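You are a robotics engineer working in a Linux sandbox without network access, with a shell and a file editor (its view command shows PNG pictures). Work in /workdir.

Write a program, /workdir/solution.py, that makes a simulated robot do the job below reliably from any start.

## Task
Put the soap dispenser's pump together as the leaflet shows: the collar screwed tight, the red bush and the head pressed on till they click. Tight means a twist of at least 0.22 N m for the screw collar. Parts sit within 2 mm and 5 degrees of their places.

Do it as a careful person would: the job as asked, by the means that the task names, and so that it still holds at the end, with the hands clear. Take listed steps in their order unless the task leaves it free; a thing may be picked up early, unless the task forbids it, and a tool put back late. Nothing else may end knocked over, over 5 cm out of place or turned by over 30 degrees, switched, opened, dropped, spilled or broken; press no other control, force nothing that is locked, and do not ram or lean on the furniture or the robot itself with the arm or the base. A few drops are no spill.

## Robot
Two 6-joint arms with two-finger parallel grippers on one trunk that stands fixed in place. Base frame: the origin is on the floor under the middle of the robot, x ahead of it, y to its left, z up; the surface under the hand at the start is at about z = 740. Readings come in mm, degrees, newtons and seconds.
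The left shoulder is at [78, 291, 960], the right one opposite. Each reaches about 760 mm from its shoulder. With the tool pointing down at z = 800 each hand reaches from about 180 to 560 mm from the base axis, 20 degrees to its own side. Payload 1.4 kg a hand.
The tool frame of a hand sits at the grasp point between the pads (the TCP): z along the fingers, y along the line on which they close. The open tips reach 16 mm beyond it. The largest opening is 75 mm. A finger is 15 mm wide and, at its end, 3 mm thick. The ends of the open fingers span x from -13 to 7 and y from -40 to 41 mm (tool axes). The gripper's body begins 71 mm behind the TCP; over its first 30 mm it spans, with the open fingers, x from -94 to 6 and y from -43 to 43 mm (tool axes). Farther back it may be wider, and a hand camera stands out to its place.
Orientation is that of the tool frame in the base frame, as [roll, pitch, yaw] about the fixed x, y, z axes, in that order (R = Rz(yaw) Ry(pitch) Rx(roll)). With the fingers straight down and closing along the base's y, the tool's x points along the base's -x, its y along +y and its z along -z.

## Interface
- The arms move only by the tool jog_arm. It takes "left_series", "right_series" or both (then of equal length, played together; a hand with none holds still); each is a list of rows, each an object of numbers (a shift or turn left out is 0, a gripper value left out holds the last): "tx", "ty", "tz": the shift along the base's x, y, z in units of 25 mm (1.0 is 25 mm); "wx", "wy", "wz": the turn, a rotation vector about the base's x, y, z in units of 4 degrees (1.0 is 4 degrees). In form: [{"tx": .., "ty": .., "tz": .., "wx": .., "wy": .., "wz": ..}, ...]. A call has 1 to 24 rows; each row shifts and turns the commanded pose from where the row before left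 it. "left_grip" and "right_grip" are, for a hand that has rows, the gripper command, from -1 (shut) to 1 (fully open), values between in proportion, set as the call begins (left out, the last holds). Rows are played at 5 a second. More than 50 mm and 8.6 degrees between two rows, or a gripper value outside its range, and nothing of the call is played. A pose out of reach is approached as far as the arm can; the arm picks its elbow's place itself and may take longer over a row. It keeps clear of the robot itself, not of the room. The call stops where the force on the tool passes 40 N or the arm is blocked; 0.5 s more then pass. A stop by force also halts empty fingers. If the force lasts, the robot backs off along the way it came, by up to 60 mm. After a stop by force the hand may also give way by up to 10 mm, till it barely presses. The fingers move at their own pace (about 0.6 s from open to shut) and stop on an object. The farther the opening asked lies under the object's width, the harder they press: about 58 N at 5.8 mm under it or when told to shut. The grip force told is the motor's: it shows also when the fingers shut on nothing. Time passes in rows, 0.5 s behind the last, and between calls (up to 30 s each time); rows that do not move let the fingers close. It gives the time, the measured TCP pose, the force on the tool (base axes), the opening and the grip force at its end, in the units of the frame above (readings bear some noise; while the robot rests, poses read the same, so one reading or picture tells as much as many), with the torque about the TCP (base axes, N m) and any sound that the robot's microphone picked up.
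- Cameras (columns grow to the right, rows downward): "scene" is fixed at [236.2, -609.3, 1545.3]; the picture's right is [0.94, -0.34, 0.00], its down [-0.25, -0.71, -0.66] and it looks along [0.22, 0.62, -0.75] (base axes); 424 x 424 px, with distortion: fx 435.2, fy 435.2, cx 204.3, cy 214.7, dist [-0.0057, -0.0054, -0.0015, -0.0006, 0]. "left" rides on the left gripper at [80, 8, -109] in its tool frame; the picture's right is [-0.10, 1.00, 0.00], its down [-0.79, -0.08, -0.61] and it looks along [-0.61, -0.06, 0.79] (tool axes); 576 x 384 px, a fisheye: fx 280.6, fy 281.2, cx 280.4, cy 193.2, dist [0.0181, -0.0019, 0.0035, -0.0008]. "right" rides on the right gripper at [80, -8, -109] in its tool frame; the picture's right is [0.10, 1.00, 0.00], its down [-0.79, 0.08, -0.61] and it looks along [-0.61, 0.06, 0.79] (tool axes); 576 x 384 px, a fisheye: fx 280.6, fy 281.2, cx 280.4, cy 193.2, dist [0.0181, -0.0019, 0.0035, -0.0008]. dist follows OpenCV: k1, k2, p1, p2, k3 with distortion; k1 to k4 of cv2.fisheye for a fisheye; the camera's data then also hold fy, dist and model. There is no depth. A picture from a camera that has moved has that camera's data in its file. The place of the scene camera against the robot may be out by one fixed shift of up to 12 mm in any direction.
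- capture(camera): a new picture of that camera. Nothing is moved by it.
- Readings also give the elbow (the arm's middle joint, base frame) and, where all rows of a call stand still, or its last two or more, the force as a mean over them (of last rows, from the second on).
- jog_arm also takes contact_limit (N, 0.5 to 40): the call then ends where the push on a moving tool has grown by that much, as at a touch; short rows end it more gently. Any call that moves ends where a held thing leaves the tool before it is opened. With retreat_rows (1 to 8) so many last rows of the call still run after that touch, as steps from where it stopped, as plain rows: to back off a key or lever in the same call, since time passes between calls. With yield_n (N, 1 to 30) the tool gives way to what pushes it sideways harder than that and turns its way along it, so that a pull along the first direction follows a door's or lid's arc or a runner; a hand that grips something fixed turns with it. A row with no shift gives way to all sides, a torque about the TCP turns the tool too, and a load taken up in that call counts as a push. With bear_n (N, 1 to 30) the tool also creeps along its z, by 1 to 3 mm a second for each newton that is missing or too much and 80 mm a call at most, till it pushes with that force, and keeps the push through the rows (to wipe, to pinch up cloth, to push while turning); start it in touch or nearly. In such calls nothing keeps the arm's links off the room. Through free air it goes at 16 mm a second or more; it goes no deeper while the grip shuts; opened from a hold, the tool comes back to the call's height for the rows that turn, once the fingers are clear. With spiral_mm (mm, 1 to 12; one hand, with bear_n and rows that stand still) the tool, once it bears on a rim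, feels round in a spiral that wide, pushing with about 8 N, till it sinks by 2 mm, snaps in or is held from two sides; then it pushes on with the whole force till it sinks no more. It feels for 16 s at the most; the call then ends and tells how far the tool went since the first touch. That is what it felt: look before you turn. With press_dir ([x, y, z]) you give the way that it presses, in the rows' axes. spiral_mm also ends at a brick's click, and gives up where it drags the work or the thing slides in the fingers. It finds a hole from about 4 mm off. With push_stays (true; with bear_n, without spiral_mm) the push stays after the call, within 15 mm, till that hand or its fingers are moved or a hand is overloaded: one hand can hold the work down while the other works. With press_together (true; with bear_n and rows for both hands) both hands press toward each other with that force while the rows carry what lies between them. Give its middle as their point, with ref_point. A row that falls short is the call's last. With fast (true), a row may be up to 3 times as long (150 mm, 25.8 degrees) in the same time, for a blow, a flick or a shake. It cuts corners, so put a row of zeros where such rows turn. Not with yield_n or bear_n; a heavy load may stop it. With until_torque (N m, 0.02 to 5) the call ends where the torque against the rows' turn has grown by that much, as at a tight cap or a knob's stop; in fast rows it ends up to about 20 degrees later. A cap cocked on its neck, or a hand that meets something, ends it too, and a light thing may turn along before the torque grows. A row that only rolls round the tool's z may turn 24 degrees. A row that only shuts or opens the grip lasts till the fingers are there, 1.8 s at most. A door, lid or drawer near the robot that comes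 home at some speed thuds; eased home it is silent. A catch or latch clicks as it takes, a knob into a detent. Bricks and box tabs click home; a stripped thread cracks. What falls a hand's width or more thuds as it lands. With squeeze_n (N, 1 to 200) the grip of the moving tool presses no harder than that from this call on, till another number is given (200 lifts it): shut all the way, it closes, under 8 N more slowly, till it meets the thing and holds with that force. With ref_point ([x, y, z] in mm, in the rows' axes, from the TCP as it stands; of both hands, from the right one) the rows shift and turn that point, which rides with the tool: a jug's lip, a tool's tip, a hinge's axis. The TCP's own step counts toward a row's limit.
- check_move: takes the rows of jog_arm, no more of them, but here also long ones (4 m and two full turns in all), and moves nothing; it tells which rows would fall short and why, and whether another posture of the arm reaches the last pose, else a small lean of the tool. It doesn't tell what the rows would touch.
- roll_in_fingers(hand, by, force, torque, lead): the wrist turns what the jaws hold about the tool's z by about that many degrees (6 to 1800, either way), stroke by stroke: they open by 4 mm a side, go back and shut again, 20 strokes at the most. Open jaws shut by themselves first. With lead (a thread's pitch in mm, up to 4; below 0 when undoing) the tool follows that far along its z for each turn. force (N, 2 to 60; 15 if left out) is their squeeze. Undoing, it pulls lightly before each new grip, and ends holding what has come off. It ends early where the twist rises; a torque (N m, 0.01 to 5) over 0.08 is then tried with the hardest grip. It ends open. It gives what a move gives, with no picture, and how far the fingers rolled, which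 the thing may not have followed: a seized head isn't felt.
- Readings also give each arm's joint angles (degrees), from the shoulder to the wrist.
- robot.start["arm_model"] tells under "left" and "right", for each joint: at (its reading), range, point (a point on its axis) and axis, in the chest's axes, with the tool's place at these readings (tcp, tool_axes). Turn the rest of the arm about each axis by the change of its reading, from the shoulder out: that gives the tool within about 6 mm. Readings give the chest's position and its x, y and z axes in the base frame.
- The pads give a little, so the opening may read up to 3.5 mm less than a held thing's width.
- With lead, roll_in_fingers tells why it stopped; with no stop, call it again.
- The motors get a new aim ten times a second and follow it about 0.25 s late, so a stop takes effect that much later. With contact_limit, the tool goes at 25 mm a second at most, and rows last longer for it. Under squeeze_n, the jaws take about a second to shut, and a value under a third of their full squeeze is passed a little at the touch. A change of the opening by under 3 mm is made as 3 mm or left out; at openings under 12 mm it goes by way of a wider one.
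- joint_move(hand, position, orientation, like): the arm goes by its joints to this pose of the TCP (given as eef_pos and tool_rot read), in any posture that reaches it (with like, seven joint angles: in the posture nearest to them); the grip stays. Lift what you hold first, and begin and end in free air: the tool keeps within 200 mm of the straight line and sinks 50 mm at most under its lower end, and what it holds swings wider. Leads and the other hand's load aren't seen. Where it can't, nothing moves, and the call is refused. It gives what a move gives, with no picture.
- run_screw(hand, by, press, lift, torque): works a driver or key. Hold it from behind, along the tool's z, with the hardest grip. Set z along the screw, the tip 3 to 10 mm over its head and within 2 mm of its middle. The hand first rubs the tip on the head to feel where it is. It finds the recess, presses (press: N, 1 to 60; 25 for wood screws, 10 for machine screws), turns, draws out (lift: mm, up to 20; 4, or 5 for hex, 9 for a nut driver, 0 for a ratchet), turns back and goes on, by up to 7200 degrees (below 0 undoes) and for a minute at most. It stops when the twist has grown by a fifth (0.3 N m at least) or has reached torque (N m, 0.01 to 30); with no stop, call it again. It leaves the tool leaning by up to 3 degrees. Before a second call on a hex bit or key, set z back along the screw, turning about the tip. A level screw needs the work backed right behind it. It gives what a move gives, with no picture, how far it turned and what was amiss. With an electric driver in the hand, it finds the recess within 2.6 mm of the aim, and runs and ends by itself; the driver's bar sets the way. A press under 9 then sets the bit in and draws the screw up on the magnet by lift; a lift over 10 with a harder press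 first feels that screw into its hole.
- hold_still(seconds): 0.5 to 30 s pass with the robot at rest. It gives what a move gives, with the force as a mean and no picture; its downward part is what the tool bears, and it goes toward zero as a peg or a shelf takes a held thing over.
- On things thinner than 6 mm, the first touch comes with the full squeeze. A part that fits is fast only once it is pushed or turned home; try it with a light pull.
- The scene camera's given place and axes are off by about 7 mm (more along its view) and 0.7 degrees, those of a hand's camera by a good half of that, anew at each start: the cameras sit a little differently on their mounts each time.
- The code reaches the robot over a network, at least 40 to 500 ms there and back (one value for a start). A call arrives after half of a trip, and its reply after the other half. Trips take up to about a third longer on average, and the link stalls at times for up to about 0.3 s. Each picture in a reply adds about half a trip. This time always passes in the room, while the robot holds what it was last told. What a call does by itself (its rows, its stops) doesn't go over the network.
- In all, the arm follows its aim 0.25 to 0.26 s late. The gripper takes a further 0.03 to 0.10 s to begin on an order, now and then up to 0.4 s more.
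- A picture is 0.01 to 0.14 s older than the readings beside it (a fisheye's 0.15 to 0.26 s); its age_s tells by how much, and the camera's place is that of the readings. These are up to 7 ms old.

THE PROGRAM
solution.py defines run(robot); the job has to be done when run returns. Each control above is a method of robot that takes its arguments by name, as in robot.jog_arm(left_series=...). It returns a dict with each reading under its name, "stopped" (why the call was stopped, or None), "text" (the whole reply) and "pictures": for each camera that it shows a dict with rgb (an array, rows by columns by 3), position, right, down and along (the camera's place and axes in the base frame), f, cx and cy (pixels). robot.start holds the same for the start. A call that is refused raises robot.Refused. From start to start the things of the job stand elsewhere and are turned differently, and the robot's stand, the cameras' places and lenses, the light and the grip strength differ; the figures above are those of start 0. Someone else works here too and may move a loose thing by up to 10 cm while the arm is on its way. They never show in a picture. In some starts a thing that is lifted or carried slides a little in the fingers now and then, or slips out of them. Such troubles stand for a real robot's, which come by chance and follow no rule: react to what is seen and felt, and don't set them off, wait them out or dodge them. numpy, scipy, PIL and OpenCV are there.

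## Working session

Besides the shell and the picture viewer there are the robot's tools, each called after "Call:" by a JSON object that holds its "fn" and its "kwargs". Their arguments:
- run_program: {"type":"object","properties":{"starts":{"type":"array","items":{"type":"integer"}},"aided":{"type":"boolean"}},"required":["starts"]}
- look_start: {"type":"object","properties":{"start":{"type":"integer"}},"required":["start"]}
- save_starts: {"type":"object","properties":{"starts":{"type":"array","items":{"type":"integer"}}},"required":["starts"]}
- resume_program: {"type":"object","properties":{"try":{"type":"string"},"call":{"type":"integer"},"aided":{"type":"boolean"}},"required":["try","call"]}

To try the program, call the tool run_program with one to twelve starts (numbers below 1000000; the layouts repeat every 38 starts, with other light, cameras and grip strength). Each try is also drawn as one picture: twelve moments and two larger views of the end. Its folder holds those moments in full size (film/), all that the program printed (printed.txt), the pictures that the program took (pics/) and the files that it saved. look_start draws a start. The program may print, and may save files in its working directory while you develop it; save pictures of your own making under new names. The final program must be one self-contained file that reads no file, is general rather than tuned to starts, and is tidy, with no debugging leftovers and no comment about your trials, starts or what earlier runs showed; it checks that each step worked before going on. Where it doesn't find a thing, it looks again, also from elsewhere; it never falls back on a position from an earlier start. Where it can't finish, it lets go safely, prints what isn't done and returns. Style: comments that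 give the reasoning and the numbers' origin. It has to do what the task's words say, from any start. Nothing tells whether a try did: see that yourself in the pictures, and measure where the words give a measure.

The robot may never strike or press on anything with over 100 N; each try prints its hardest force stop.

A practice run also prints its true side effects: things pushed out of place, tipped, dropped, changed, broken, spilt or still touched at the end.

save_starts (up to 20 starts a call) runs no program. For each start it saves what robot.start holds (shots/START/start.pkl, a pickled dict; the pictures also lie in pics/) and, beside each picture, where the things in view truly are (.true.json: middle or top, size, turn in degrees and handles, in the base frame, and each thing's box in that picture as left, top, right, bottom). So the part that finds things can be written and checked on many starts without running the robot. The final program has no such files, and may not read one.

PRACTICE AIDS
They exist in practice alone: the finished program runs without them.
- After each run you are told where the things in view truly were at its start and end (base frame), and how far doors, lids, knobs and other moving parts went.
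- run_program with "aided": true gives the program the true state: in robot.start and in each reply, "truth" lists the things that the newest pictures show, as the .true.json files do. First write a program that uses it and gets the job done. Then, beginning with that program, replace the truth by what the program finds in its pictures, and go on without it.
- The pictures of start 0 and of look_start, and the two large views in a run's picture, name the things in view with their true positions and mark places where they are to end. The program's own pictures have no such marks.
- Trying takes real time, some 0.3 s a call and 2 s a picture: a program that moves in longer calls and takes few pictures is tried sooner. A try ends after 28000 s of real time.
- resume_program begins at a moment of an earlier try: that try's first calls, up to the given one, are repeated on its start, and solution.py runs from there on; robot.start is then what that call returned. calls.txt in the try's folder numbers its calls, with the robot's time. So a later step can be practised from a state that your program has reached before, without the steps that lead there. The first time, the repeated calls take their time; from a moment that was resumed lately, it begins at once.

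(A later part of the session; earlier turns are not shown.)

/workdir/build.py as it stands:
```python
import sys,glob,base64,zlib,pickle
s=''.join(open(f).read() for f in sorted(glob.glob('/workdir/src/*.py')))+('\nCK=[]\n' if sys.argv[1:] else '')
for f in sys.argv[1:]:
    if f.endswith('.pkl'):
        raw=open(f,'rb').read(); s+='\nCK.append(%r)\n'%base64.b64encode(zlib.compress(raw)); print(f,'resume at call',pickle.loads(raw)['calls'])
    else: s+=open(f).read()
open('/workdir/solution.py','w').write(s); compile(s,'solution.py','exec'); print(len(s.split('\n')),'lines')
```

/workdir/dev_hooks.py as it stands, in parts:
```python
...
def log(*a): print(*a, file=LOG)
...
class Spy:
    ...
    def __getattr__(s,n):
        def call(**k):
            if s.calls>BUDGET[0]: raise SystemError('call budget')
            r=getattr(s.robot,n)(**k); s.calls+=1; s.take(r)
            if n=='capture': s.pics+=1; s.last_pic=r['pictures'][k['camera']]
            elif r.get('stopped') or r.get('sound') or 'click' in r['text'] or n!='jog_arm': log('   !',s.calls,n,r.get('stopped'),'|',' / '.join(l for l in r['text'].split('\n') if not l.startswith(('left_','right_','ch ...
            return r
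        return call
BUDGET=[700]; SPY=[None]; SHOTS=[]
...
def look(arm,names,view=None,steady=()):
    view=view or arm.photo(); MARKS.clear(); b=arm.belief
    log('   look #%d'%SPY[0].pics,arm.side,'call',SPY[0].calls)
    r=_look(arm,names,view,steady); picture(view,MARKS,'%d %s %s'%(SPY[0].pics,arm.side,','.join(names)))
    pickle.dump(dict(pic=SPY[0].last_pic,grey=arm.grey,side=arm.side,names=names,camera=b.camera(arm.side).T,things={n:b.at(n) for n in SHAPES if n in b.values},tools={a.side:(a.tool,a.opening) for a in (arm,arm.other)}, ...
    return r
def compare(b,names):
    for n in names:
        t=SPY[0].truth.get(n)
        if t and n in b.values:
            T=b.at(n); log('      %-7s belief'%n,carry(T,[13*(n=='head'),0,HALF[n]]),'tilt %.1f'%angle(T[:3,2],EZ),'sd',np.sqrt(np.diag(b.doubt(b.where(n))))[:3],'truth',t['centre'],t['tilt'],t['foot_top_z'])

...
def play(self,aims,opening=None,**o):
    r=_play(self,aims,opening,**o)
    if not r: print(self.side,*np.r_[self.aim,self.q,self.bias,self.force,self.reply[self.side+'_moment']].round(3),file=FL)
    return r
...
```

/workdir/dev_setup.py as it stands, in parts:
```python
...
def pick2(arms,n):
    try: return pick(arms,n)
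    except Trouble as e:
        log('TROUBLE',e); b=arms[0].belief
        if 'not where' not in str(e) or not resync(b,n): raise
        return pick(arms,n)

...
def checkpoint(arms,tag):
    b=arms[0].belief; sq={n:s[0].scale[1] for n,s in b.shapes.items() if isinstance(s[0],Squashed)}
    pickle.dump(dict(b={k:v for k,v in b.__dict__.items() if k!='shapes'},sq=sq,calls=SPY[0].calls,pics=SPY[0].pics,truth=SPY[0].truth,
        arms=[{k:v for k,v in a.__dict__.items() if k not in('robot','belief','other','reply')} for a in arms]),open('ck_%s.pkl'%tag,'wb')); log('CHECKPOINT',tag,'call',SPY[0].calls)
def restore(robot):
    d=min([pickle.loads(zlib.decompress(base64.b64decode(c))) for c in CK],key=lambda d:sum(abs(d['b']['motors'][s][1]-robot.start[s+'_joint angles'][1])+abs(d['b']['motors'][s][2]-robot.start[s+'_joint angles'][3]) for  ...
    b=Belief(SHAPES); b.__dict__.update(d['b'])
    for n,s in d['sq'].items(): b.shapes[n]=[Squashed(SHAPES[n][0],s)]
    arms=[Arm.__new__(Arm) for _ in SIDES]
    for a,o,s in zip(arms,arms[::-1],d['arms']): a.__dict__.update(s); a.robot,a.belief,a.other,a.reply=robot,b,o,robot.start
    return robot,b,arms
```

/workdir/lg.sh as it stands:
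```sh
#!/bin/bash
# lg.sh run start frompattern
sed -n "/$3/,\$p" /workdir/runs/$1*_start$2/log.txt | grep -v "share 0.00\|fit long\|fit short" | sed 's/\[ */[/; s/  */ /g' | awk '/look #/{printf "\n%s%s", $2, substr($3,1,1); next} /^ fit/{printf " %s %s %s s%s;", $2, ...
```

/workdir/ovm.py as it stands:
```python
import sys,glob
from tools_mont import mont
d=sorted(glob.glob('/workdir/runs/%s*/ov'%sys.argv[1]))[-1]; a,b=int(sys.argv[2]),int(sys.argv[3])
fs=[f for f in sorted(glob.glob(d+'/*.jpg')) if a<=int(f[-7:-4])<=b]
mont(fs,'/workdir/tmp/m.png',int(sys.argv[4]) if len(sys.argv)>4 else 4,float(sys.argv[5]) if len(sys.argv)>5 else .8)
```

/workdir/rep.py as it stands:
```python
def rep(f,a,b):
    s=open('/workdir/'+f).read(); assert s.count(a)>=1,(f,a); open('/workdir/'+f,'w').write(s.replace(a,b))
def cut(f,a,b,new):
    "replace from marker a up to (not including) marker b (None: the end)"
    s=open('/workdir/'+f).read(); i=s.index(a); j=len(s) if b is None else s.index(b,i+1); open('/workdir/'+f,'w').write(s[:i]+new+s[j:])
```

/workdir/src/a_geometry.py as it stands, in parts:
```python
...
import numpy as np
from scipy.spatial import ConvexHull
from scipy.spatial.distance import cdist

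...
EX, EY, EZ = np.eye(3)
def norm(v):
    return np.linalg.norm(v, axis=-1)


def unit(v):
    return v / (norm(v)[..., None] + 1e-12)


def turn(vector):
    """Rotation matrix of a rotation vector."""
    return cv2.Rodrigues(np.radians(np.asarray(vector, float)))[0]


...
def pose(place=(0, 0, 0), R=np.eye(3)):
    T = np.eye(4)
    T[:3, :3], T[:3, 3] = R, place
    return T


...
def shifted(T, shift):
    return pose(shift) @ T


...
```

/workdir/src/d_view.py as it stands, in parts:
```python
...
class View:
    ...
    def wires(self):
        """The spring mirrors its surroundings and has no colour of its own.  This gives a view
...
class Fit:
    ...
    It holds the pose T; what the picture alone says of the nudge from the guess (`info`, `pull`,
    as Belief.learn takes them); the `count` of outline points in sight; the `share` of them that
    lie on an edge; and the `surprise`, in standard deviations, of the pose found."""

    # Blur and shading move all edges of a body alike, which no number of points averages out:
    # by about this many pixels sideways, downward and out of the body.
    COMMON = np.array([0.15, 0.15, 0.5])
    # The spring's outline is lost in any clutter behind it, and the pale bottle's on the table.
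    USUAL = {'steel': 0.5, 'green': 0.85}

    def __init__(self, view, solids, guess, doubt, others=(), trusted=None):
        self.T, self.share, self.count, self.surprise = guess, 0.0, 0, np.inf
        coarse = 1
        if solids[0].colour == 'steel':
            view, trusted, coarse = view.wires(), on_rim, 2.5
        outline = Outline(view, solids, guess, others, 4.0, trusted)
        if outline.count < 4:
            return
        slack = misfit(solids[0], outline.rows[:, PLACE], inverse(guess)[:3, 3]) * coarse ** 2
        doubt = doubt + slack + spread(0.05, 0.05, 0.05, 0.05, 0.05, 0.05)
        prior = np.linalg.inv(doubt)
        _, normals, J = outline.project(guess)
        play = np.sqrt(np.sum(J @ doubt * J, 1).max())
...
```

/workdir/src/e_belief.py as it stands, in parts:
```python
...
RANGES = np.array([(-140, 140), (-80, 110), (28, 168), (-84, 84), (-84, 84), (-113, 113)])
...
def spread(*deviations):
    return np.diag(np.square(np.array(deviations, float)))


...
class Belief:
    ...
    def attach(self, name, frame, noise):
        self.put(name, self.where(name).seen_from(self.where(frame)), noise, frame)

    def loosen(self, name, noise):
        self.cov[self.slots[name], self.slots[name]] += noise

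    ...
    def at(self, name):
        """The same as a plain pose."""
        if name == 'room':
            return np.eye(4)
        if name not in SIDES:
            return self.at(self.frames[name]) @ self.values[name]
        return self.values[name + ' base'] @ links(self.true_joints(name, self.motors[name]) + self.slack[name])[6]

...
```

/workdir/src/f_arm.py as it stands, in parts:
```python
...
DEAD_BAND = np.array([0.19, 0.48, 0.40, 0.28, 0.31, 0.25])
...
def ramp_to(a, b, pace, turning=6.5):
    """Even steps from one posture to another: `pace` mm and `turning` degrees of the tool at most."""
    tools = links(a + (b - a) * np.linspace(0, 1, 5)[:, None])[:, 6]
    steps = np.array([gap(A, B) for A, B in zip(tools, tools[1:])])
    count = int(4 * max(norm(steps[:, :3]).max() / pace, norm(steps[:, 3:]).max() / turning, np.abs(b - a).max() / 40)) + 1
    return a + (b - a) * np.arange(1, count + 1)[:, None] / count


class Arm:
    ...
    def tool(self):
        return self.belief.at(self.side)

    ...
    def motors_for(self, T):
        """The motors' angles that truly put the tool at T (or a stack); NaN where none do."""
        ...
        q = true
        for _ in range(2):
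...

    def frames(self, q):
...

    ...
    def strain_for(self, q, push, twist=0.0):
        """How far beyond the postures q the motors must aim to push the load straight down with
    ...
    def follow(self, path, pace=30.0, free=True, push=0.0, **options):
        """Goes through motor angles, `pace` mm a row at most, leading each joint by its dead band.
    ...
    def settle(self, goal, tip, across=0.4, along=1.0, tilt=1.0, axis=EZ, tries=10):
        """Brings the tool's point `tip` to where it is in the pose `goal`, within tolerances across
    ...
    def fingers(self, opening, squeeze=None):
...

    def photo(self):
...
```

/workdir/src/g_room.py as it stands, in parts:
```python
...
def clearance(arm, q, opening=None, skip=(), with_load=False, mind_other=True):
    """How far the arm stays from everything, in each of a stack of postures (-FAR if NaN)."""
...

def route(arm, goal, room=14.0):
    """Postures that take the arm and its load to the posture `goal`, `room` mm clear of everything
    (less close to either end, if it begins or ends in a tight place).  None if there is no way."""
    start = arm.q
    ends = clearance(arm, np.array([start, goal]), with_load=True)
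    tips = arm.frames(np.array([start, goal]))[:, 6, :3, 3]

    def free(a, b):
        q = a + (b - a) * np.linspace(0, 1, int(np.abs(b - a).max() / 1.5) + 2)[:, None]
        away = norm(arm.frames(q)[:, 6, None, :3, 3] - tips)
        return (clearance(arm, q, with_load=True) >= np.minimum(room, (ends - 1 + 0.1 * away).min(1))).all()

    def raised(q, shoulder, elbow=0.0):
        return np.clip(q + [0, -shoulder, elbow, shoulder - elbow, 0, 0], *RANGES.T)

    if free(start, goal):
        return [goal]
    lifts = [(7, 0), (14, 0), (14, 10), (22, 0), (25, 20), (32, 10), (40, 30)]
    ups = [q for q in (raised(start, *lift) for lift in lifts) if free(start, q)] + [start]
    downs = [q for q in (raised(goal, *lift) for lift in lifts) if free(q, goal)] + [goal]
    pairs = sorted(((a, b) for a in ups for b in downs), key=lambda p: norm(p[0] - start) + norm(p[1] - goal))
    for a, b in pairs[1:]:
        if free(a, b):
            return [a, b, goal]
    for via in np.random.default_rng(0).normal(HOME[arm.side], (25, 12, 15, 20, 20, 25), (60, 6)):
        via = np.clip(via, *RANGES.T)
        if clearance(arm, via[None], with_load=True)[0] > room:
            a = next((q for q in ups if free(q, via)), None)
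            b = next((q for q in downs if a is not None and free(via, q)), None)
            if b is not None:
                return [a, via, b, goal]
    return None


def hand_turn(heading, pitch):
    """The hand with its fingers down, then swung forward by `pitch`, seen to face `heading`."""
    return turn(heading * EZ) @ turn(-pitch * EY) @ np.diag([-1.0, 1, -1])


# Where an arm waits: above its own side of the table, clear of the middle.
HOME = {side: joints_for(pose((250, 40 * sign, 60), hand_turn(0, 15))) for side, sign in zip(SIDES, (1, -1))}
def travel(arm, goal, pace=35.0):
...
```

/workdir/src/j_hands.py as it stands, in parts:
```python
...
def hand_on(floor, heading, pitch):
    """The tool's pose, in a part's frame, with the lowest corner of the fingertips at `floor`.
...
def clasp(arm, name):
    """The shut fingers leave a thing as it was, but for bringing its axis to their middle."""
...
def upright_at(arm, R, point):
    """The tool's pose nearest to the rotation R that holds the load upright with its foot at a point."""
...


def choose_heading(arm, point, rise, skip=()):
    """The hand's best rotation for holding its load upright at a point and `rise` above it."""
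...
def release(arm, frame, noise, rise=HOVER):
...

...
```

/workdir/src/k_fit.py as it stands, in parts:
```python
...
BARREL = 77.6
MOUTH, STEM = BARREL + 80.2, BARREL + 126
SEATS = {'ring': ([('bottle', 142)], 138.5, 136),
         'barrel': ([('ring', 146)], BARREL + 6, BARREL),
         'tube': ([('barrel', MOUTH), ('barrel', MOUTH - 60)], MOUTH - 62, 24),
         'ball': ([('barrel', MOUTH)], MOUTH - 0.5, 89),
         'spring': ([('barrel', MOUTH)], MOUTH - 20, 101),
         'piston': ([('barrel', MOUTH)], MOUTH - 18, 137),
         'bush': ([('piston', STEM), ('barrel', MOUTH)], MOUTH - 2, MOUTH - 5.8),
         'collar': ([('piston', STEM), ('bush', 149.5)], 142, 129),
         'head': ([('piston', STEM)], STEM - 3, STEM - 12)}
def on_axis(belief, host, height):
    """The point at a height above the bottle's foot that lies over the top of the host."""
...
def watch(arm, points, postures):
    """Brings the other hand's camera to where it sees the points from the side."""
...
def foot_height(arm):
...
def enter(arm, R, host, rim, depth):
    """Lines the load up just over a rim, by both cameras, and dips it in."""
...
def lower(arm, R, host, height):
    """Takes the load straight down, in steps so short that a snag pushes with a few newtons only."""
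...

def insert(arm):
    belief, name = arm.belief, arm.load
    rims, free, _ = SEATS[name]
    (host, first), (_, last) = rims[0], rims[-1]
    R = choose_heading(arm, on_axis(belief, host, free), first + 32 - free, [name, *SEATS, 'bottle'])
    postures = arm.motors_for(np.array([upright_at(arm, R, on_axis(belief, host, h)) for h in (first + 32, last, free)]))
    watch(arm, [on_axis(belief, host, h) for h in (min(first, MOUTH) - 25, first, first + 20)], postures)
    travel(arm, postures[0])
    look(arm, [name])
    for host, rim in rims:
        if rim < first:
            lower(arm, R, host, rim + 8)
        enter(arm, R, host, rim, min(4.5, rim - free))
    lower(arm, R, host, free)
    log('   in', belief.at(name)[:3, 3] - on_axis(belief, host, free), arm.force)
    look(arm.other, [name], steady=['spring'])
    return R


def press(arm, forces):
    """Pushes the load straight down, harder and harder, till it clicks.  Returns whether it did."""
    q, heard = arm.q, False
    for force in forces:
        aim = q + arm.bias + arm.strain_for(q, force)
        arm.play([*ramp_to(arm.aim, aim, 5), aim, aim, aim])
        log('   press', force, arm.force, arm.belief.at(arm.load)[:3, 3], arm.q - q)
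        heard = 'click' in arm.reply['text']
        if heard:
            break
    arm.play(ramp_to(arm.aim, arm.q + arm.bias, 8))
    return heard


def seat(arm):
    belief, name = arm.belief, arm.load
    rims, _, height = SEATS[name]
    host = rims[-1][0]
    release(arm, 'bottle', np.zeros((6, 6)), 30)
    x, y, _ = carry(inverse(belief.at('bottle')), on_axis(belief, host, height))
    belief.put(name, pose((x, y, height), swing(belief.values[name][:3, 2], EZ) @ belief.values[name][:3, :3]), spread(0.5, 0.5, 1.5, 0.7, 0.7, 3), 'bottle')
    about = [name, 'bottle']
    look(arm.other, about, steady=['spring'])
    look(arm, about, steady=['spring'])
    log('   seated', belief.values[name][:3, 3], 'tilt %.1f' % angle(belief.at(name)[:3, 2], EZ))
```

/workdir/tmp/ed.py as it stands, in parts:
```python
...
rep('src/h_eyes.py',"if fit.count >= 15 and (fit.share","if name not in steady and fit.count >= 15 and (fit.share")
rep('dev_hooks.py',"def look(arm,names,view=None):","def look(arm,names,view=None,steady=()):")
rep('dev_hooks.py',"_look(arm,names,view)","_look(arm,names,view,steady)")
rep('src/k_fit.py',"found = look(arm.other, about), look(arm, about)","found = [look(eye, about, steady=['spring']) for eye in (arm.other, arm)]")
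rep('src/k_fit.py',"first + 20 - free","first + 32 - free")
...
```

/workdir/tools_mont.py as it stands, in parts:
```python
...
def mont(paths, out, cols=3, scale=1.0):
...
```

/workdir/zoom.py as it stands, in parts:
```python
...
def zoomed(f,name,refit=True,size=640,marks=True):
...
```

```bash
cd /workdir && sed -i 's/| cut -c1-200; echo/| grep -v "^ *File\\|^ *[~^]" | cut -c1-${4:-200}; echo/' lg.sh; ./lg.sh 028 16 "^pick"
```

```text
pick spring right opening 31 pitch 10
#61r spring 66 1.00 s1.4;
#62r spring 79 1.59 s0.9;
#63r spring 82 1.49 s1.5;
 at grip True [-0.59 0.32 -0.49 0.12 0.01 1.11]
 shut 16.0 15.1
#64r spring 87 1.47 s1.1;
 in hand [-0.44 1.07 0.97 0.74 -0.05 -1.11] 16.0
#65r spring 86 0.79 s1.0;
#66l spring 44 0.91 s1.7; barrel 142 0.92 s1.6;
#67r spring 90 0.98 s1.6; barrel 194 0.95 s1.6;
#68l spring 42 0.67 s1.3; barrel 125 0.92 s1.3;
#69r spring 89 0.79 s0.9; barrel 200 0.95 s1.9;
 lined up True [0.4 0.37 3.6 ] tilt 0.2
 dipped [0.66 0.14 -3.53] [-5. -3.9 -2.2]
 lower [0.2 -0.61 -3.15] [ 2.4 3. -0.4]
 lower [1.02 0.31 0.86] [2. 2.7 0.3]
 in [1.02 0.31 0.86] [2. 2.7 0.3]
#70l
CHECKPOINT spring_in call 192
#71l bottle 213 0.91 s3.7;
#72r bottle 311 0.85 s1.7;
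 seated [-0.44 0.02 101. ] tilt 0.2
 spring belief [307.4 -11.9 859.57] tilt 0.2 sd [0.63 0.62 1.51] truth [307.0, -13.0, 852.0] 0 [834.0, 870.0]
 bottle belief [307.61 -12.43 811.57] tilt 0.2 sd [0.45 0.41 0.2 ] truth [309.0, -12.0, 811.0] 0 [740.0, 882.0]
CHECKPOINT spring call 196
pick piston right opening 23 pitch 10
#73r piston 153 0.90 s1.2;
#74r piston 174 0.90 s1.3;
#75r piston 181 0.91 s2.6;
 at grip True [0.19 0.1 0.43 -0.07 0.62 -1.32]
 shut 8.4 17.4
#76r piston 184 0.73 s3.5; piston* 161 0.79 s3.0;
 in hand [-0.36 -1.13 -0.18 -0.28 0.08 1.69] 8.4
#77r piston 187 0.75 s2.4; piston* 173 0.65 s2.8;
#78l piston 130 0.94 s3.3; barrel 143 0.87 s2.7;
#79r piston 188 0.79 s1.7; barrel 169 0.96 s2.1;
#80l piston 127 0.93 s2.8; barrel 126 0.87 s2.3;
#81r piston 189 0.77 s1.6; barrel 175 0.92 s1.9;
 lined up True [0.27 0.59 4.93] tilt 0.1
 dipped [-0.79 -0.93 -6.73] [-2.3 -1.6 -0.4]
 lower [-0.32 -0.95 -2.76] [1.4 2.3 0. ]
 lower [-0.59 0.33 -1.4 ] [1.7 3.1 0.8]
 in [-0.59 0.33 -1.4 ] [1.7 3.1 0.8]
#82l piston 46 0.89 s1.0;
CHECKPOINT piston_in call 224
#83l piston 80 0.69 s0.6; piston* 69 0.97 s2.5; bottle 233 0.84 s4.4; bottle* 232 0.86 s0.6;
#84r piston 90 0.91 s1.4; bottle 290 0.84 s2.1;
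 seated [-1.02 -0.81 128.73] tilt 0.4
 piston belief [306.55 -9.81 902.56] tilt 0.4 sd [0.61 0.58 0.45] truth [307.0, -12.0, 903.0] 0 [870.0, 937.0]
 bottle belief [307.48 -10.7 811.33] tilt 0.1 sd [0.64 0.53 0.27] truth [309.0, -12.0, 811.0] 0 [740.0, 882.0]
CHECKPOINT piston call 228
pick bush right opening 35 pitch 10
#85r bush 126 0.98 s1.8; bottle 170 1.03 s2.0;
#86r bush 138 0.97 s1.3; bottle 140 1.05 s1.5;
#87r bush 145 0.98 s1.2;
 at grip True [0.05 -0.17 -0.65 0.05 0.08 -0.32]
 shut 20.1 25.4
#88r bush 132 0.91 s2.4;
 in hand [-0.28 -0.09 0.14 1.1 1.32 0.37] 20.1
#89r bush 133 0.89 s1.8;
#90l bush 57 0.79 s1.4; piston 68 0.93 s2.6;
#91r bush 131 0.88 s0.9; piston 80 0.87 s2.1;
#92l bush 55 0.79 s0.8; piston 67 0.89 s0.8;
#93r bush 131 0.90 s0.7; piston 77 0.83 s1.4;
 lined up True [-0.11 -0.16 2.88] tilt 0.4
 dipped [-0.17 -1.49 -1.56] [-0.1 0.2 1.7]
 dipped [0.85 -1.44 -6.72] [-0.9 -0.6 0.6]
 lower [-0.37 0.33 -2.22] [2.5 3. 1.6]
 lower [-0.52 -1. -1.2 ] [2.2 2. 0.7]
 lower [0.4 -0.2 -0.3] [1. 0.4 1.5]
#94l bush 39 0.28 s2.8; bush* 57 0.58 s0.6; barrel 132 0.89 s3.4;
#95r bush 106 0.85 s1.4; barrel 203 0.94 s1.7;
#96l bush 47 0.52 s2.5; bush* 50 0.56 s1.1; barrel 126 0.88 s2.3;
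#97r bush 109 0.90 s1.5; barrel 200 0.93 s1.7;
 lined up True [0.11 0.24 3.65] tilt 0.3
 dipped [-0.73 -0.9 -1.15] [-1.6 -0.4 1.4]
 dipped [1.12 -0.39 -4.12] [1.4 1.8 1.9]
 in [1.12 -0.39 -2.12] [1.4 1.8 1.9]
#98l bush 26 0.60 s1.9; bush* 31 0.65 s1.3;
CHECKPOINT bush_in call 269
 press 4 [-0.38 -0.37 3.65] [308.35 -11.87 893.4 ] [-0.03 0.02 0.07 -0.05 0.01 -0.02]
 press 8 [-0.06 0.15 7.58] [308.45 -12.02 892.54] [ 0.06 0.16 0.07 -0.07 0.06 0.02]
 press 12 [-0.67 -1.18 9.61] [308.69 -12.17 891.08] [ 0.13 0.49 -0.08 0.07 0.13 0.01]
 press 16 [1.05 0.91 14.66] [308.49 -12.47 890.57] [ 0.11 0.51 0.02 -0.03 0.14 -0.01]
 press 20 [0.2 0.22 16.9 ] [308.42 -12.72 887.67] [ 0.06 0.8 0.26 -0.33 0.15 -0.03]
 press 25 [-0.9 -0.84 20.6 ] [308.37 -12.65 886.79] [ 0.18 1. 0.17 -0.22 0.14 -0.07]
 press 30 [-0.92 -0.55 24.86] [306.98 -14.38 884.7 ] [ 0.11 1.03 0.62 -0.33 0.08 -0.11]
dict_keys(['stopped', 'text', 't', 'left_eef_pos', 'left_tool_rot', 'left_wrist_force', 'left_moment', 'left_grip_width', 'left_grasp_force', 'left_joint angles', 'left_elbow', 'right_eef_pos', 'right
#99l bush 62 0.93 s2.4; bottle 305 0.83 s4.5; bottle* 303 0.85 s1.3;
#100r bush 108 0.83 s4.2; bush* 106 0.86 s2.8; bottle 332 0.81 s1.2;
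 seated [0.54 0.87 151.44] tilt 1.9
 bush belief [308.93 -10.28 899.01] tilt 1.9 sd [0.77 0.76 1.2 ] truth [309.0, -13.0, 900.0] 0 [892.0, 907.0]
 bottle belief [308.03 -9.92 811.07] tilt 0.1 sd [0.61 0.47 0.29] truth [309.0, -12.0, 811.0] 0 [740.0, 882.0]
CHECKPOINT bush call 281
pick collar right opening 55 pitch 10
TROUBLE no free way for the right arm
Traceback (most recent call last):
<run_path>.Trouble: no free way for the right arm

time 186.187162399292 calls 281 cpu 16.660324461
```

```bash
cd /workdir && grep "dict_keys" runs/028_start16/log.txt; grep -c . runs/028_start16/calls.txt; grep -i "click\|sound\|thud" runs/028_start16/calls.txt runs/028_start16/log.txt runs/028_start16/printed.txt | head; tail -22 runs/028_start16/calls.txt | cut -c1-200; python3 ovm.py 028_start16 76 100 5 0.62
```

```text
dict_keys(['stopped', 'text', 't', 'left_eef_pos', 'left_tool_rot', 'left_wrist_force', 'left_moment', 'left_grip_width', 'left_grasp_force', 'left_joint angles', 'left_elbow', 'right_eef_pos', 'right_tool_rot', 'right_wrist_force', 'right_moment', 'right_grip_width', 'right_grasp_force', 'right_joint angles', 'right_elbow', "right joints allow a turn about the tool's z of", 'chest position', 'chest axes', 'truth', 'pictures'])
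281
260 363.9 s capture
261 365.3 s jog_arm
262 366.5 s jog_arm
263 367.6 s jog_arm
264 368.7 s jog_arm
265 369.8 s jog_arm
266 371.0 s jog_arm
267 372.1 s jog_arm
268 377.6 s jog_arm
269 377.8 s capture
270 379.7 s jog_arm
271 381.4 s jog_arm
272 383.1 s jog_arm
273 384.8 s jog_arm
274 387.0 s jog_arm
275 388.9 s jog_arm
276 390.8 s jog_arm
277 393.3 s jog_arm
278 394.2 s jog_arm
279 395.7 s jog_arm
280 395.8 s capture
281 396.4 s capture
```

View /workdir/tmp/m.png

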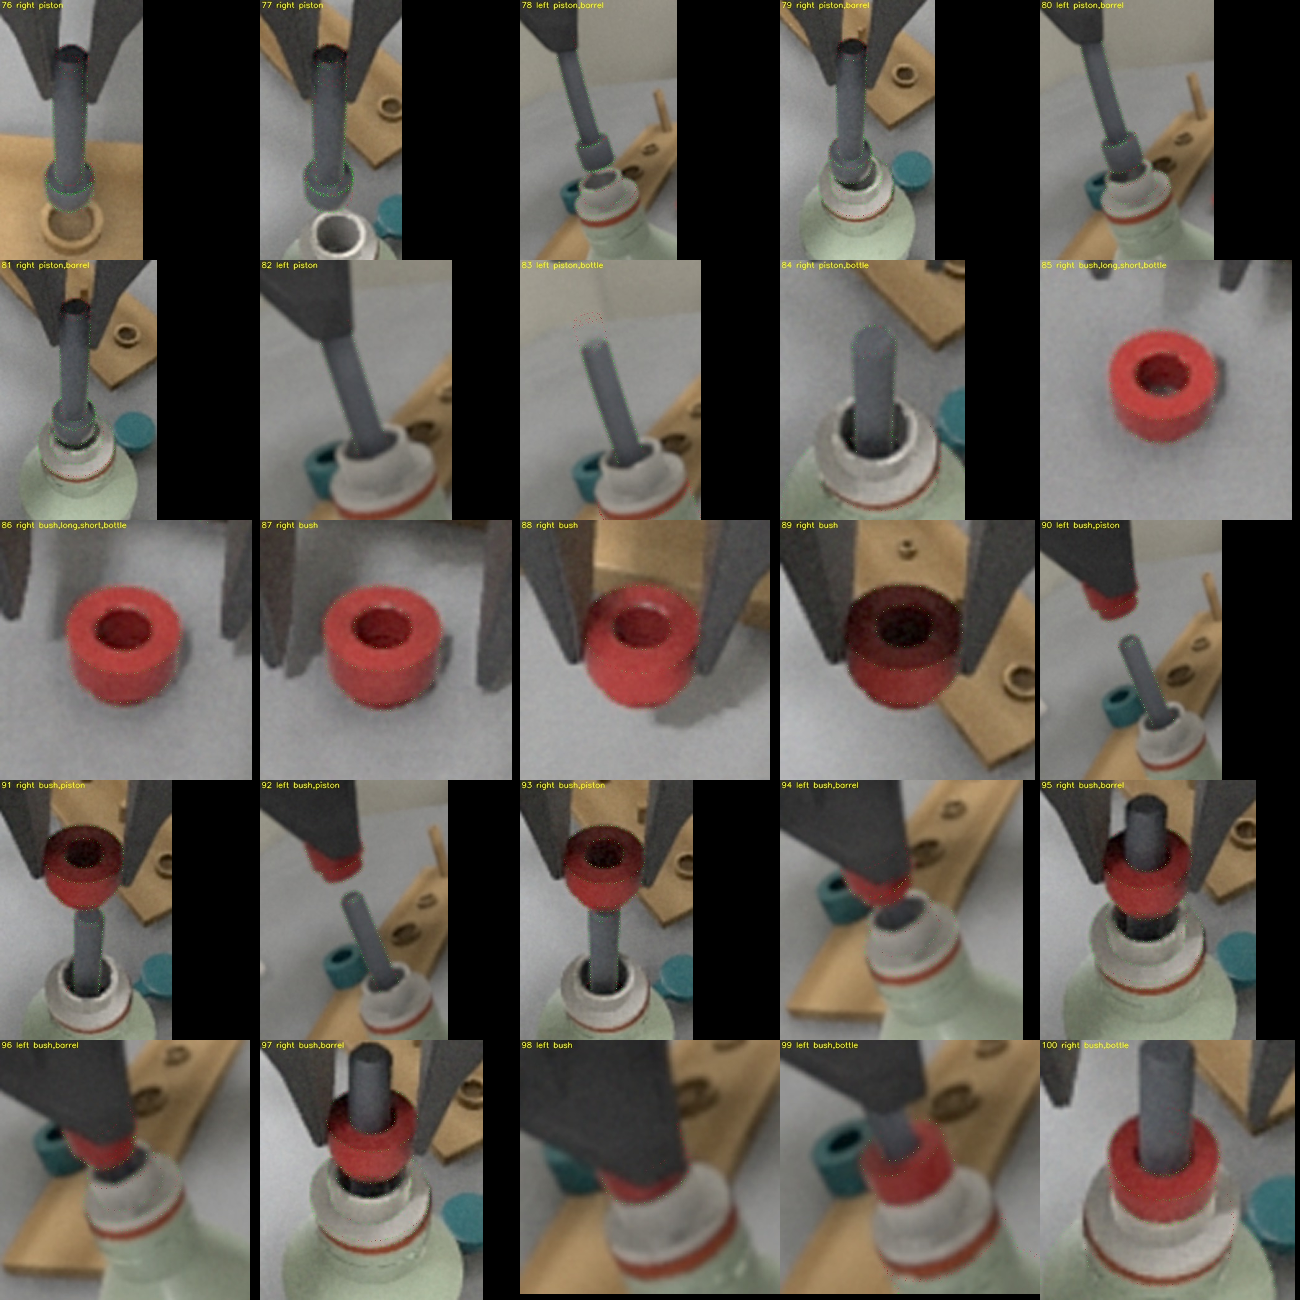

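```bash
cd /workdir && python3 - <<'E'
from rep import *
rep('src/a_geometry.py','from scipy.spatial import ConvexHull\n','from scipy.sparse.csgraph import dijkstra\nfrom scipy.spatial import ConvexHull\n')
f='src/g_room.py'
cut(f,'def route(','def hand_turn(','''def route(arm, goal, room=14.0):
    """Postures that take the arm and its load to the posture `goal`, `room` mm clear of everything
    (less close to either end, if it begins or ends in a tight place).  None if there is no way."""
    ends = np.array([arm.q, goal])
    tight, tools = clearance(arm, ends, with_load=True), arm.frames(ends)[:, 6]

    def clear(q):
        away = norm(arm.frames(q)[:, 6, None, :3, 3] - tools[:, :3, 3])
        return clearance(arm, q, with_load=True) >= np.minimum(room, (tight - 1.5 + 0.1 * away).min(1))

    def free(a, b):
        q = a + (b - a) * np.linspace(0, 1, int(np.abs(b - a).max() / 1.2) + 2)[:, None]
        return clear(np.vstack([q[1:3], q[::7], q[-3:]])).all() and clear(q).all()

    if free(*ends):
        return [goal]
    # Stops on the way: drawn up or back from either end, and scattered round the ends and home.
    # The shortest way over them is tried, and a leg that proves blocked is struck out.
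    drawn = np.array([shifted(T, d * way) for T in tools for d in (20, 50, 90, 140)
                      for way in (EZ, -T[:3, 2], unit(EZ - T[:3, 2]))])
    raised = [q + (0, -lift, fold, lift - fold, 0, 0) for q in ends for lift, fold in ((10, 0), (20, 0), (25, 20), (40, 30))]
    scattered = np.random.default_rng(0).normal([*ends, HOME[arm.side]], (20, 12, 15, 20, 20, 20), (40, 3, 6))
    stops = np.clip(np.vstack([arm.motors_for(drawn), raised, HOME[arm.side], *scattered]), *RANGES.T)
    stops = np.vstack([ends, stops[clear(stops)]])
    legs, tried = cdist(*[stops * (1, 1, 0.8, 0.5, 0.4, 0.15)] * 2) ** 1.2 + 8, set()
    while len(tried) < 400:
        before = dijkstra(legs, indices=1, return_predecessors=True)[1]
        way = [0]
        while before[way[-1]] >= 0:
            way.append(before[way[-1]])
        if way[-1] != 1:
            return None
        for a, b in zip(way, way[1:]):
            if (a, b) not in tried:
                tried.add((a, b))
                if not free(stops[a], stops[b]):
                    legs[a, b] = legs[b, a] = np.inf
                    break
        else:
            return list(stops[way[1:]])
    return None


''')
f='src/k_fit.py'
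rep(f,'BARREL + 126','197')
rep(f,"MOUTH - 20, 101","MOUTH - 20, 94")
rep(f,"MOUTH - 18, 137","MOUTH - 18, 130")
rep(f,"release(arm, 'bottle', np.zeros((6, 6)), 30)","release(arm, 'bottle', np.zeros((6, 6)), 30 + 30 * (name in ('bush', 'collar')))")
rep('dev_hooks.py',"""            elif r.get('stopped') or r.get('sound') or 'click' in r['text'] or n!='jog_arm': log('   !',s.calls,n,r.get('stopped'),'|',' / '.join(l for l in r['text'].split('\\n') if not l.startswith(('left_','right_','chest','t:','truth')))[:400])
""","""            odd=' / '.join(l for l in r['text'].split('\\n') if l and not l.startswith(('left_','right_','chest','t:','truth','left joints','right joints')))
            if n!='capture' and (r.get('stopped') or odd): log('   !',s.calls,n,r.get('stopped'),'|',odd[:400])
""")
E
cat > exp6.py <<'E'
@guarded
def run(robot):
    robot,b,arms=restore(robot); arm=[a for a in arms if a.load][0]
    press(arm,(4,8,12,16,20,25,30)); log(arm.reply['text']); seat(arm); compare(b,['bush','piston']); checkpoint(arms,'bush')
    for n in ('collar',):
        arm=pick2(arms,n); insert(arm); checkpoint(arms,n+'_in')
        compare(b,[n,'bottle'])
E
python3 build.py dev_hooks.py dev_setup.py runs/028_start16/ck_bush_in.pkl exp6.py
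```

```text
runs/028_start16/ck_bush_in.pkl resume at call 269
1635 lines
```

Call:
{"fn": "resume_program", "kwargs": {"try": "028_start16", "call": 269, "aided": true}}

```text
start 16: the program ran to its end; ended at 435 s after 43 calls; force stops 0; side effects: pump collar is still touched; picture: runs/029_start16/film.png
truly, at the start (base frame, mm): soap dispenser middle [532.0, 15.0, 811.0], turned -86.0 degrees; seal ring middle [415.0, -35.0, 745.0], turned -110.0 degrees; pump barrel middle [460.0, 367.0, 780.0], turned 98.0 degrees; dip tube middle [460.0, -398.0, 789.0], turned -90.0 degrees; valve ball middle [367.0, 272.0, 746.0], turned 18.0 degrees; pump spring middle [534.0, -378.0, 758.0], turned -132.0 degrees; pump piston middle [461.0, -334.0, 785.0], turned -90.0 degrees; guide bush middle [366.0, -207.0, 747.0], turned -112.0 degrees; screw collar middle [498.0, -209.0, 763.0], turned 11.0 degrees; pump head middle [378.0, 24.0, 753.0], turned -91.0 degrees; drying board middle [455.0, 200.0, 771.0], turned -90.0 degrees; drying board middle [461.0, -270.0, 777.0], turned -90.0 degrees
truly, at the end (base frame, mm): soap dispenser middle [309.0, -12.0, 811.0], turned -74.0 degrees; seal ring middle [308.0, -12.0, 881.0], turned -99.0 degrees; pump barrel middle [307.0, -13.0, 858.0], turned 20.0 degrees; pump piston middle [307.0, -13.0, 903.0], turned -41.0 degrees; guide bush middle [307.0, -13.0, 900.0], turned -80.0 degrees; screw collar middle [307.0, -10.0, 908.0], turned 41.0 degrees; pump head middle [378.0, 24.0, 753.0], turned -91.0 degrees; drying board middle [455.0, 200.0, 771.0], turned -90.0 degrees; drying board middle [461.0, -270.0, 777.0], turned -90.0 degrees
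FAILED arm, host)
    ~~~~~^^^^^^^^^^^
  File "solution.py", line 1418, in sight
    raise Trouble('the %s is not to be seen in its place' % name)
<run_path>.Trouble: the bush is not to be seen in its place
```

```bash
cd /workdir && ./lg.sh 029 16 "." | grep -v "^left_\|^chest\|^right_e\|^right_j"
```

```text
 press 4 [-0.23 -0.05 3.48] [308.96 -10.9 894.79] [ 0.06 -0.3 0.15 -0.32 -0.08 0.18]
 press 8 [-0.13 -0.21 6.28] [308.04 -12.06 892.04] [ 0.08 0.2 0.12 -0.02 -0.14 0.18]
 ! 272 jog_arm None | heard: snap
 press 12 [-1.37 -1.86 8.44] [307.04 -12.77 890.23] [ 0.22 0.32 0.37 -0.13 -0.13 0.04]
 press 16 [0.34 0.25 13.63] [307.07 -12.71 889.7 ] [ 0.21 0.47 0.28 -0.02 -0.19 0. ]
 press 20 [-1.4 -1.4 16.04] [307.02 -12.81 888.93] [ 0.16 0.68 0.15 0.1 -0.14 0.02]
 press 25 [-0.36 0.05 20.7 ] [306.47 -13.09 887.23] [ 0.12 0.88 0.25 -0.01 -0.29 -0.09]
 press 30 [-1.33 -1.24 24.85] [305.66 -13.84 885.04] [ 0.25 1.13 0.4 0.06 -0.24 -0.09]
t: 393.0
right_tool_rot: [178.9, 7.7, -129.2]
right_wrist_force: [2.1, 2.3, 3.0]
right_moment: [0.03, -0.03, -0.04]
right_grip_width: 20.1
right_grasp_force: 29.0
right joints allow a turn about the tool's z of: [120.0, -40.0]
#99l bush 61 0.90 s1.7; bottle 305 0.82 s4.6; bottle* 304 0.87 s1.1;
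#100r bush 93 0.90 s3.0; bottle 291 0.83 s2.3;
 seated [-0.49 0.01 151.2 ] tilt 0.6
 bush belief [307.38 -9.64 898.71] tilt 0.6 sd [0.56 0.45 0.46] truth [307.0, -13.0, 900.0] 0 [892.0, 907.0]
 piston belief [306.93 -9.78 903.39] tilt 0.5 sd [0.57 0.52 0.36] truth [307.0, -13.0, 903.0] 0 [870.0, 937.0]
CHECKPOINT bush call 281
pick collar right opening 55 pitch 10
#101r collar 277 0.89 s1.7;
#102r collar 302 0.85 s1.1;
#103r collar 314 0.88 s2.0;
 at grip True [-0.52 0.05 -0.15 0.19 -0.06 -0. ]
 shut 40.3 17.2
#104r collar 315 0.93 s1.0;
 in hand [0.82 0.06 0.48 -0.55 -0.1 -0.14] 40.3
#105r collar 316 0.93 s0.7;
#106l collar 76 0.98 s1.7; piston 50 0.83 s3.6;
#107r collar 316 0.86 s1.5; piston 12 0.92 s3.6;
#108l collar 77 0.98 s1.0; piston 30 0.63 s0.8; piston* 29 0.72 s0.5;
#109r collar 317 0.86 s1.2;
 lined up True [-0.01 0.47 3.71] tilt 0.3
 dipped [-0.89 -0.78 -6.95] [-2. -1.3 -0.3]
 lower [0.06 -0.36 -3.13] [ 2.2 2. -0.7]
 lower [0.86 0.44 0.24] [1.7 1.5 0.1]
 lower [1.16 0.62 1.11] [-0.8 -1.1 0.2]
 lower [0.71 0.36 -0.2 ] [2.1 1.9 1.3]
#110l collar 67 0.83 s1.1;
#111r collar 274 0.85 s1.0; bush 13 0.19 s2.2;
Traceback (most recent call last):
<run_path>.Trouble: the bush is not to be seen in its place

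time 68.64350438117981 calls 312 cpu 5.25522516
```

```bash
cd /workdir && export OMP_NUM_THREADS=1 && python3 - <<'E'
from zoom import *
ims=[zoomed('runs/029_start16/ov/099.pkl','bottle',size=760),zoomed('runs/029_start16/ov/100.pkl','bottle',size=760),zoomed('runs/028_start16/ov/071.pkl','bottle',size=760)]
mont(ims,'/workdir/tmp/m.png',3)
E
```

```text
(no output)
```

View /workdir/tmp/m.png

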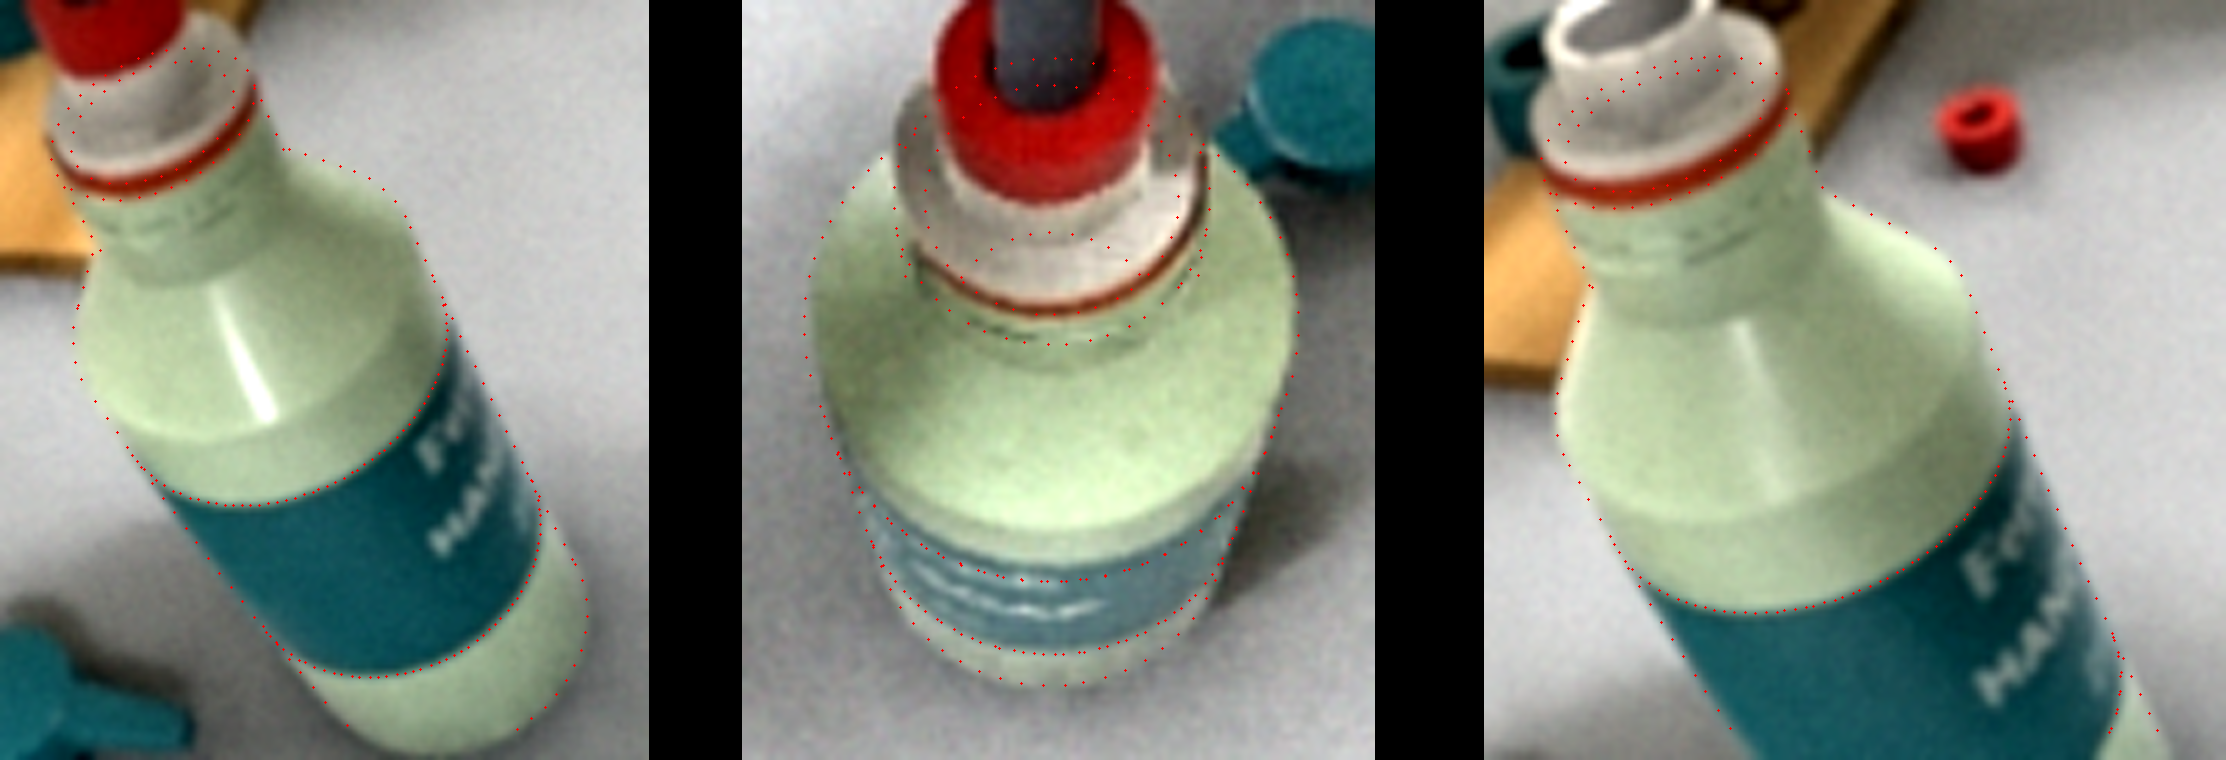

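```bash
cd /workdir
python3 - <<'E'
from rep import *
f='src/d_view.py'
rep(f,"""    USUAL = {'steel': 0.5, 'green': 0.85}
""","""    # So fewer of their points are found, and these less exactly.
    USUAL, COARSE = {'steel': 0.5, 'green': 0.85}, {'steel': 2.5, 'green': 2.0}
""")
rep(f,"""        coarse = 1
""","""        coarse = self.COARSE.get(solids[0].colour, 1)
""")
rep(f,"view, trusted, coarse = view.wires(), on_rim, 2.5","view, trusted = view.wires(), on_rim")
f='src/k_fit.py'
rep(f,"[('piston', STEM), ('bush', 149.5)], 142, 129","[('bottle', 149.5)], 140, 129")
cut(f,'def insert(','def press(','''def insert(arm):
    belief, name = arm.belief, arm.load
    rims, free, _ = SEATS[name]
    (host, first), (_, last) = rims[0], rims[-1]
    above = STEM + 22 if name == 'collar' else first + 30
    R = choose_heading(arm, on_axis(belief, host, free), above - free, [name, *SEATS, 'bottle'])
    postures = arm.motors_for(np.array([upright_at(arm, R, on_axis(belief, host, h)) for h in (above, last, free)]))
    watch(arm, [on_axis(belief, host, h) for h in (min(first, MOUTH) - 25, first, above - 10)], postures)
    travel(arm, postures[0])
    look(arm, [name])
    for host, rim in rims:
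        if rim < first or name == 'collar':
            lower(arm, R, host, rim + 8)
        enter(arm, R, host, rim, min(4.5, rim - free))
    lower(arm, R, host, free)
    log('   in', belief.at(name)[:3, 3] - on_axis(belief, host, free), arm.force)
    look(arm.other, [name], steady=['spring'])
    return R


''')
rep(f,"heard = 'click' in arm.reply['text']","heard = bool(arm.reply.get('heard'))")
E
cat > exp6.py <<'E'
def arc(arm, T, centre, way):
    tools = np.array([pose(centre, turn(way * a * EZ)) @ shifted(T, -centre) for a in range(0, 211, 5)])
    q = arm.motors_for(tools)
    good = clearance(arm, q, skip=[*SEATS, 'bottle'], mind_other=False) > 8
    return q[:np.argmin(np.r_[good, False])]
def strokes(arm):
    b=arm.belief; PUSH=15
    travel(arm.other,HOME[arm.other.side])
    for stroke in range(7):
        path=arc(arm,arm.tool,b.at('collar')[:3,3],-1); log('stroke',stroke,len(path)*5,'height',foot_height(arm))
        q=arm.q; aim=q+arm.bias+arm.strain_for(q,PUSH); arm.play([*ramp_to(arm.aim,aim,6),aim])
        tight=False
        for k in range(1,len(path),6):
            aims=[p+arm.bias+np.sign(p-o)*DEAD_BAND+arm.strain_for(p,PUSH) for o,p in zip(path[k-1:],path[k:k+6])]
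            st=arm.play(aims+aims[-1:]*2,until_torque=0.3); m=arm.reply[arm.side+'_moment']; arm.photo(); t=SPY[0].truth
            log('  turn',k*5,st and st[:60],'F',arm.force,'M',m,'lag %.2f'%(arm.aim-arm.q-arm.bias)[5],'h %.1f'%foot_height(arm),'| collar',t['collar']['centre'],t['collar']['yaw'],t['collar']['tilt'],'bottle',t['bottle']['centre'],t['bottle']['yaw'])
            if st or abs(m[2])>.4: tight=True; break
        if tight: checkpoint([arm,arm.other][::1 if arm.side=='left' else -1],'tight'); return
        arm.play(ramp_to(arm.aim,arm.q+arm.bias,8))
        b.attach('collar','bottle',spread(1,1,2,1,1,1)); arm.load=None; arm.fingers(54); b.loosen('bottle',spread(1,1,0,0,0,0))
        look(arm,['collar','bottle']); compare(b,['collar'])
        centre=b.at('collar')[:3,3]; heading=np.degrees(np.arctan2(-arm.tool[1,0],-arm.tool[0,0]))
        back=arc(arm,pose(centre)@hand_on(8,heading,12),centre,1); arm.follow(back,30)
        look(arm,['collar','bottle']); centre=b.at('collar')[:3,3]; heading=np.degrees(np.arctan2(-arm.tool[1,0],-arm.tool[0,0]))
        arm.settle(pose(centre)@hand_on(8,heading-3,12),13*EZ,across=1,along=1.5,tilt=2)
        arm.fingers(0,30); clasp(arm,'collar')
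@guarded
def run(robot):
    robot,b,arms=restore(robot)
    arm=pick2(arms,'collar'); insert(arm); checkpoint(arms,'collar_in'); compare(b,['collar','bottle'])
    strokes(arm)
E
python3 build.py dev_hooks.py dev_setup.py runs/029_start16/ck_bush.pkl exp6.py
```

```text
runs/029_start16/ck_bush.pkl resume at call 281
1661 lines
```

Call:
{"fn": "resume_program", "kwargs": {"try": "029_start16", "call": 281, "aided": true}}

```text
start 16: the program ran to its end; ended at 456 s after 42 calls; force stops 0; side effects: none; picture: runs/030_start16/film.png
truly, at the start (base frame, mm): soap dispenser middle [532.0, 15.0, 811.0], turned -86.0 degrees; seal ring middle [415.0, -35.0, 745.0], turned -110.0 degrees; pump barrel middle [460.0, 367.0, 780.0], turned 98.0 degrees; dip tube middle [460.0, -398.0, 789.0], turned -90.0 degrees; valve ball middle [367.0, 272.0, 746.0], turned 18.0 degrees; pump spring middle [534.0, -378.0, 758.0], turned -132.0 degrees; pump piston middle [461.0, -334.0, 785.0], turned -90.0 degrees; guide bush middle [366.0, -207.0, 747.0], turned -112.0 degrees; screw collar middle [498.0, -209.0, 763.0], turned 11.0 degrees; pump head middle [378.0, 24.0, 753.0], turned -91.0 degrees; drying board middle [455.0, 200.0, 771.0], turned -90.0 degrees; drying board middle [461.0, -270.0, 777.0], turned -90.0 degrees
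truly, at the end (base frame, mm): soap dispenser middle [308.0, -12.0, 811.0], turned -75.0 degrees; pump barrel middle [308.0, -12.0, 858.0], turned 19.0 degrees; pump piston middle [307.0, -13.0, 903.0], turned -42.0 degrees; guide bush middle [308.0, -12.0, 900.0], turned -80.0 degrees; screw collar middle [308.0, -12.0, 885.0], turned -69.0 degrees; pump head middle [378.0, 24.0, 753.0], turned -91.0 degrees; drying board middle [455.0, 200.0, 771.0], turned -90.0 degrees; drying board middle [461.0, -270.0, 777.0], turned -90.0 degrees; leaflet middle [759.0, -40.0, 873.0], turned -97.0 degrees
FAILED                           ~~~~~~~~~~^^^^^^^^^
  File "solution.py", line 869, in follow
    short = path[-1] - self.q
            ~~~~^^^^
IndexError: index -1 is out of bounds for axis 0 with size 0
```

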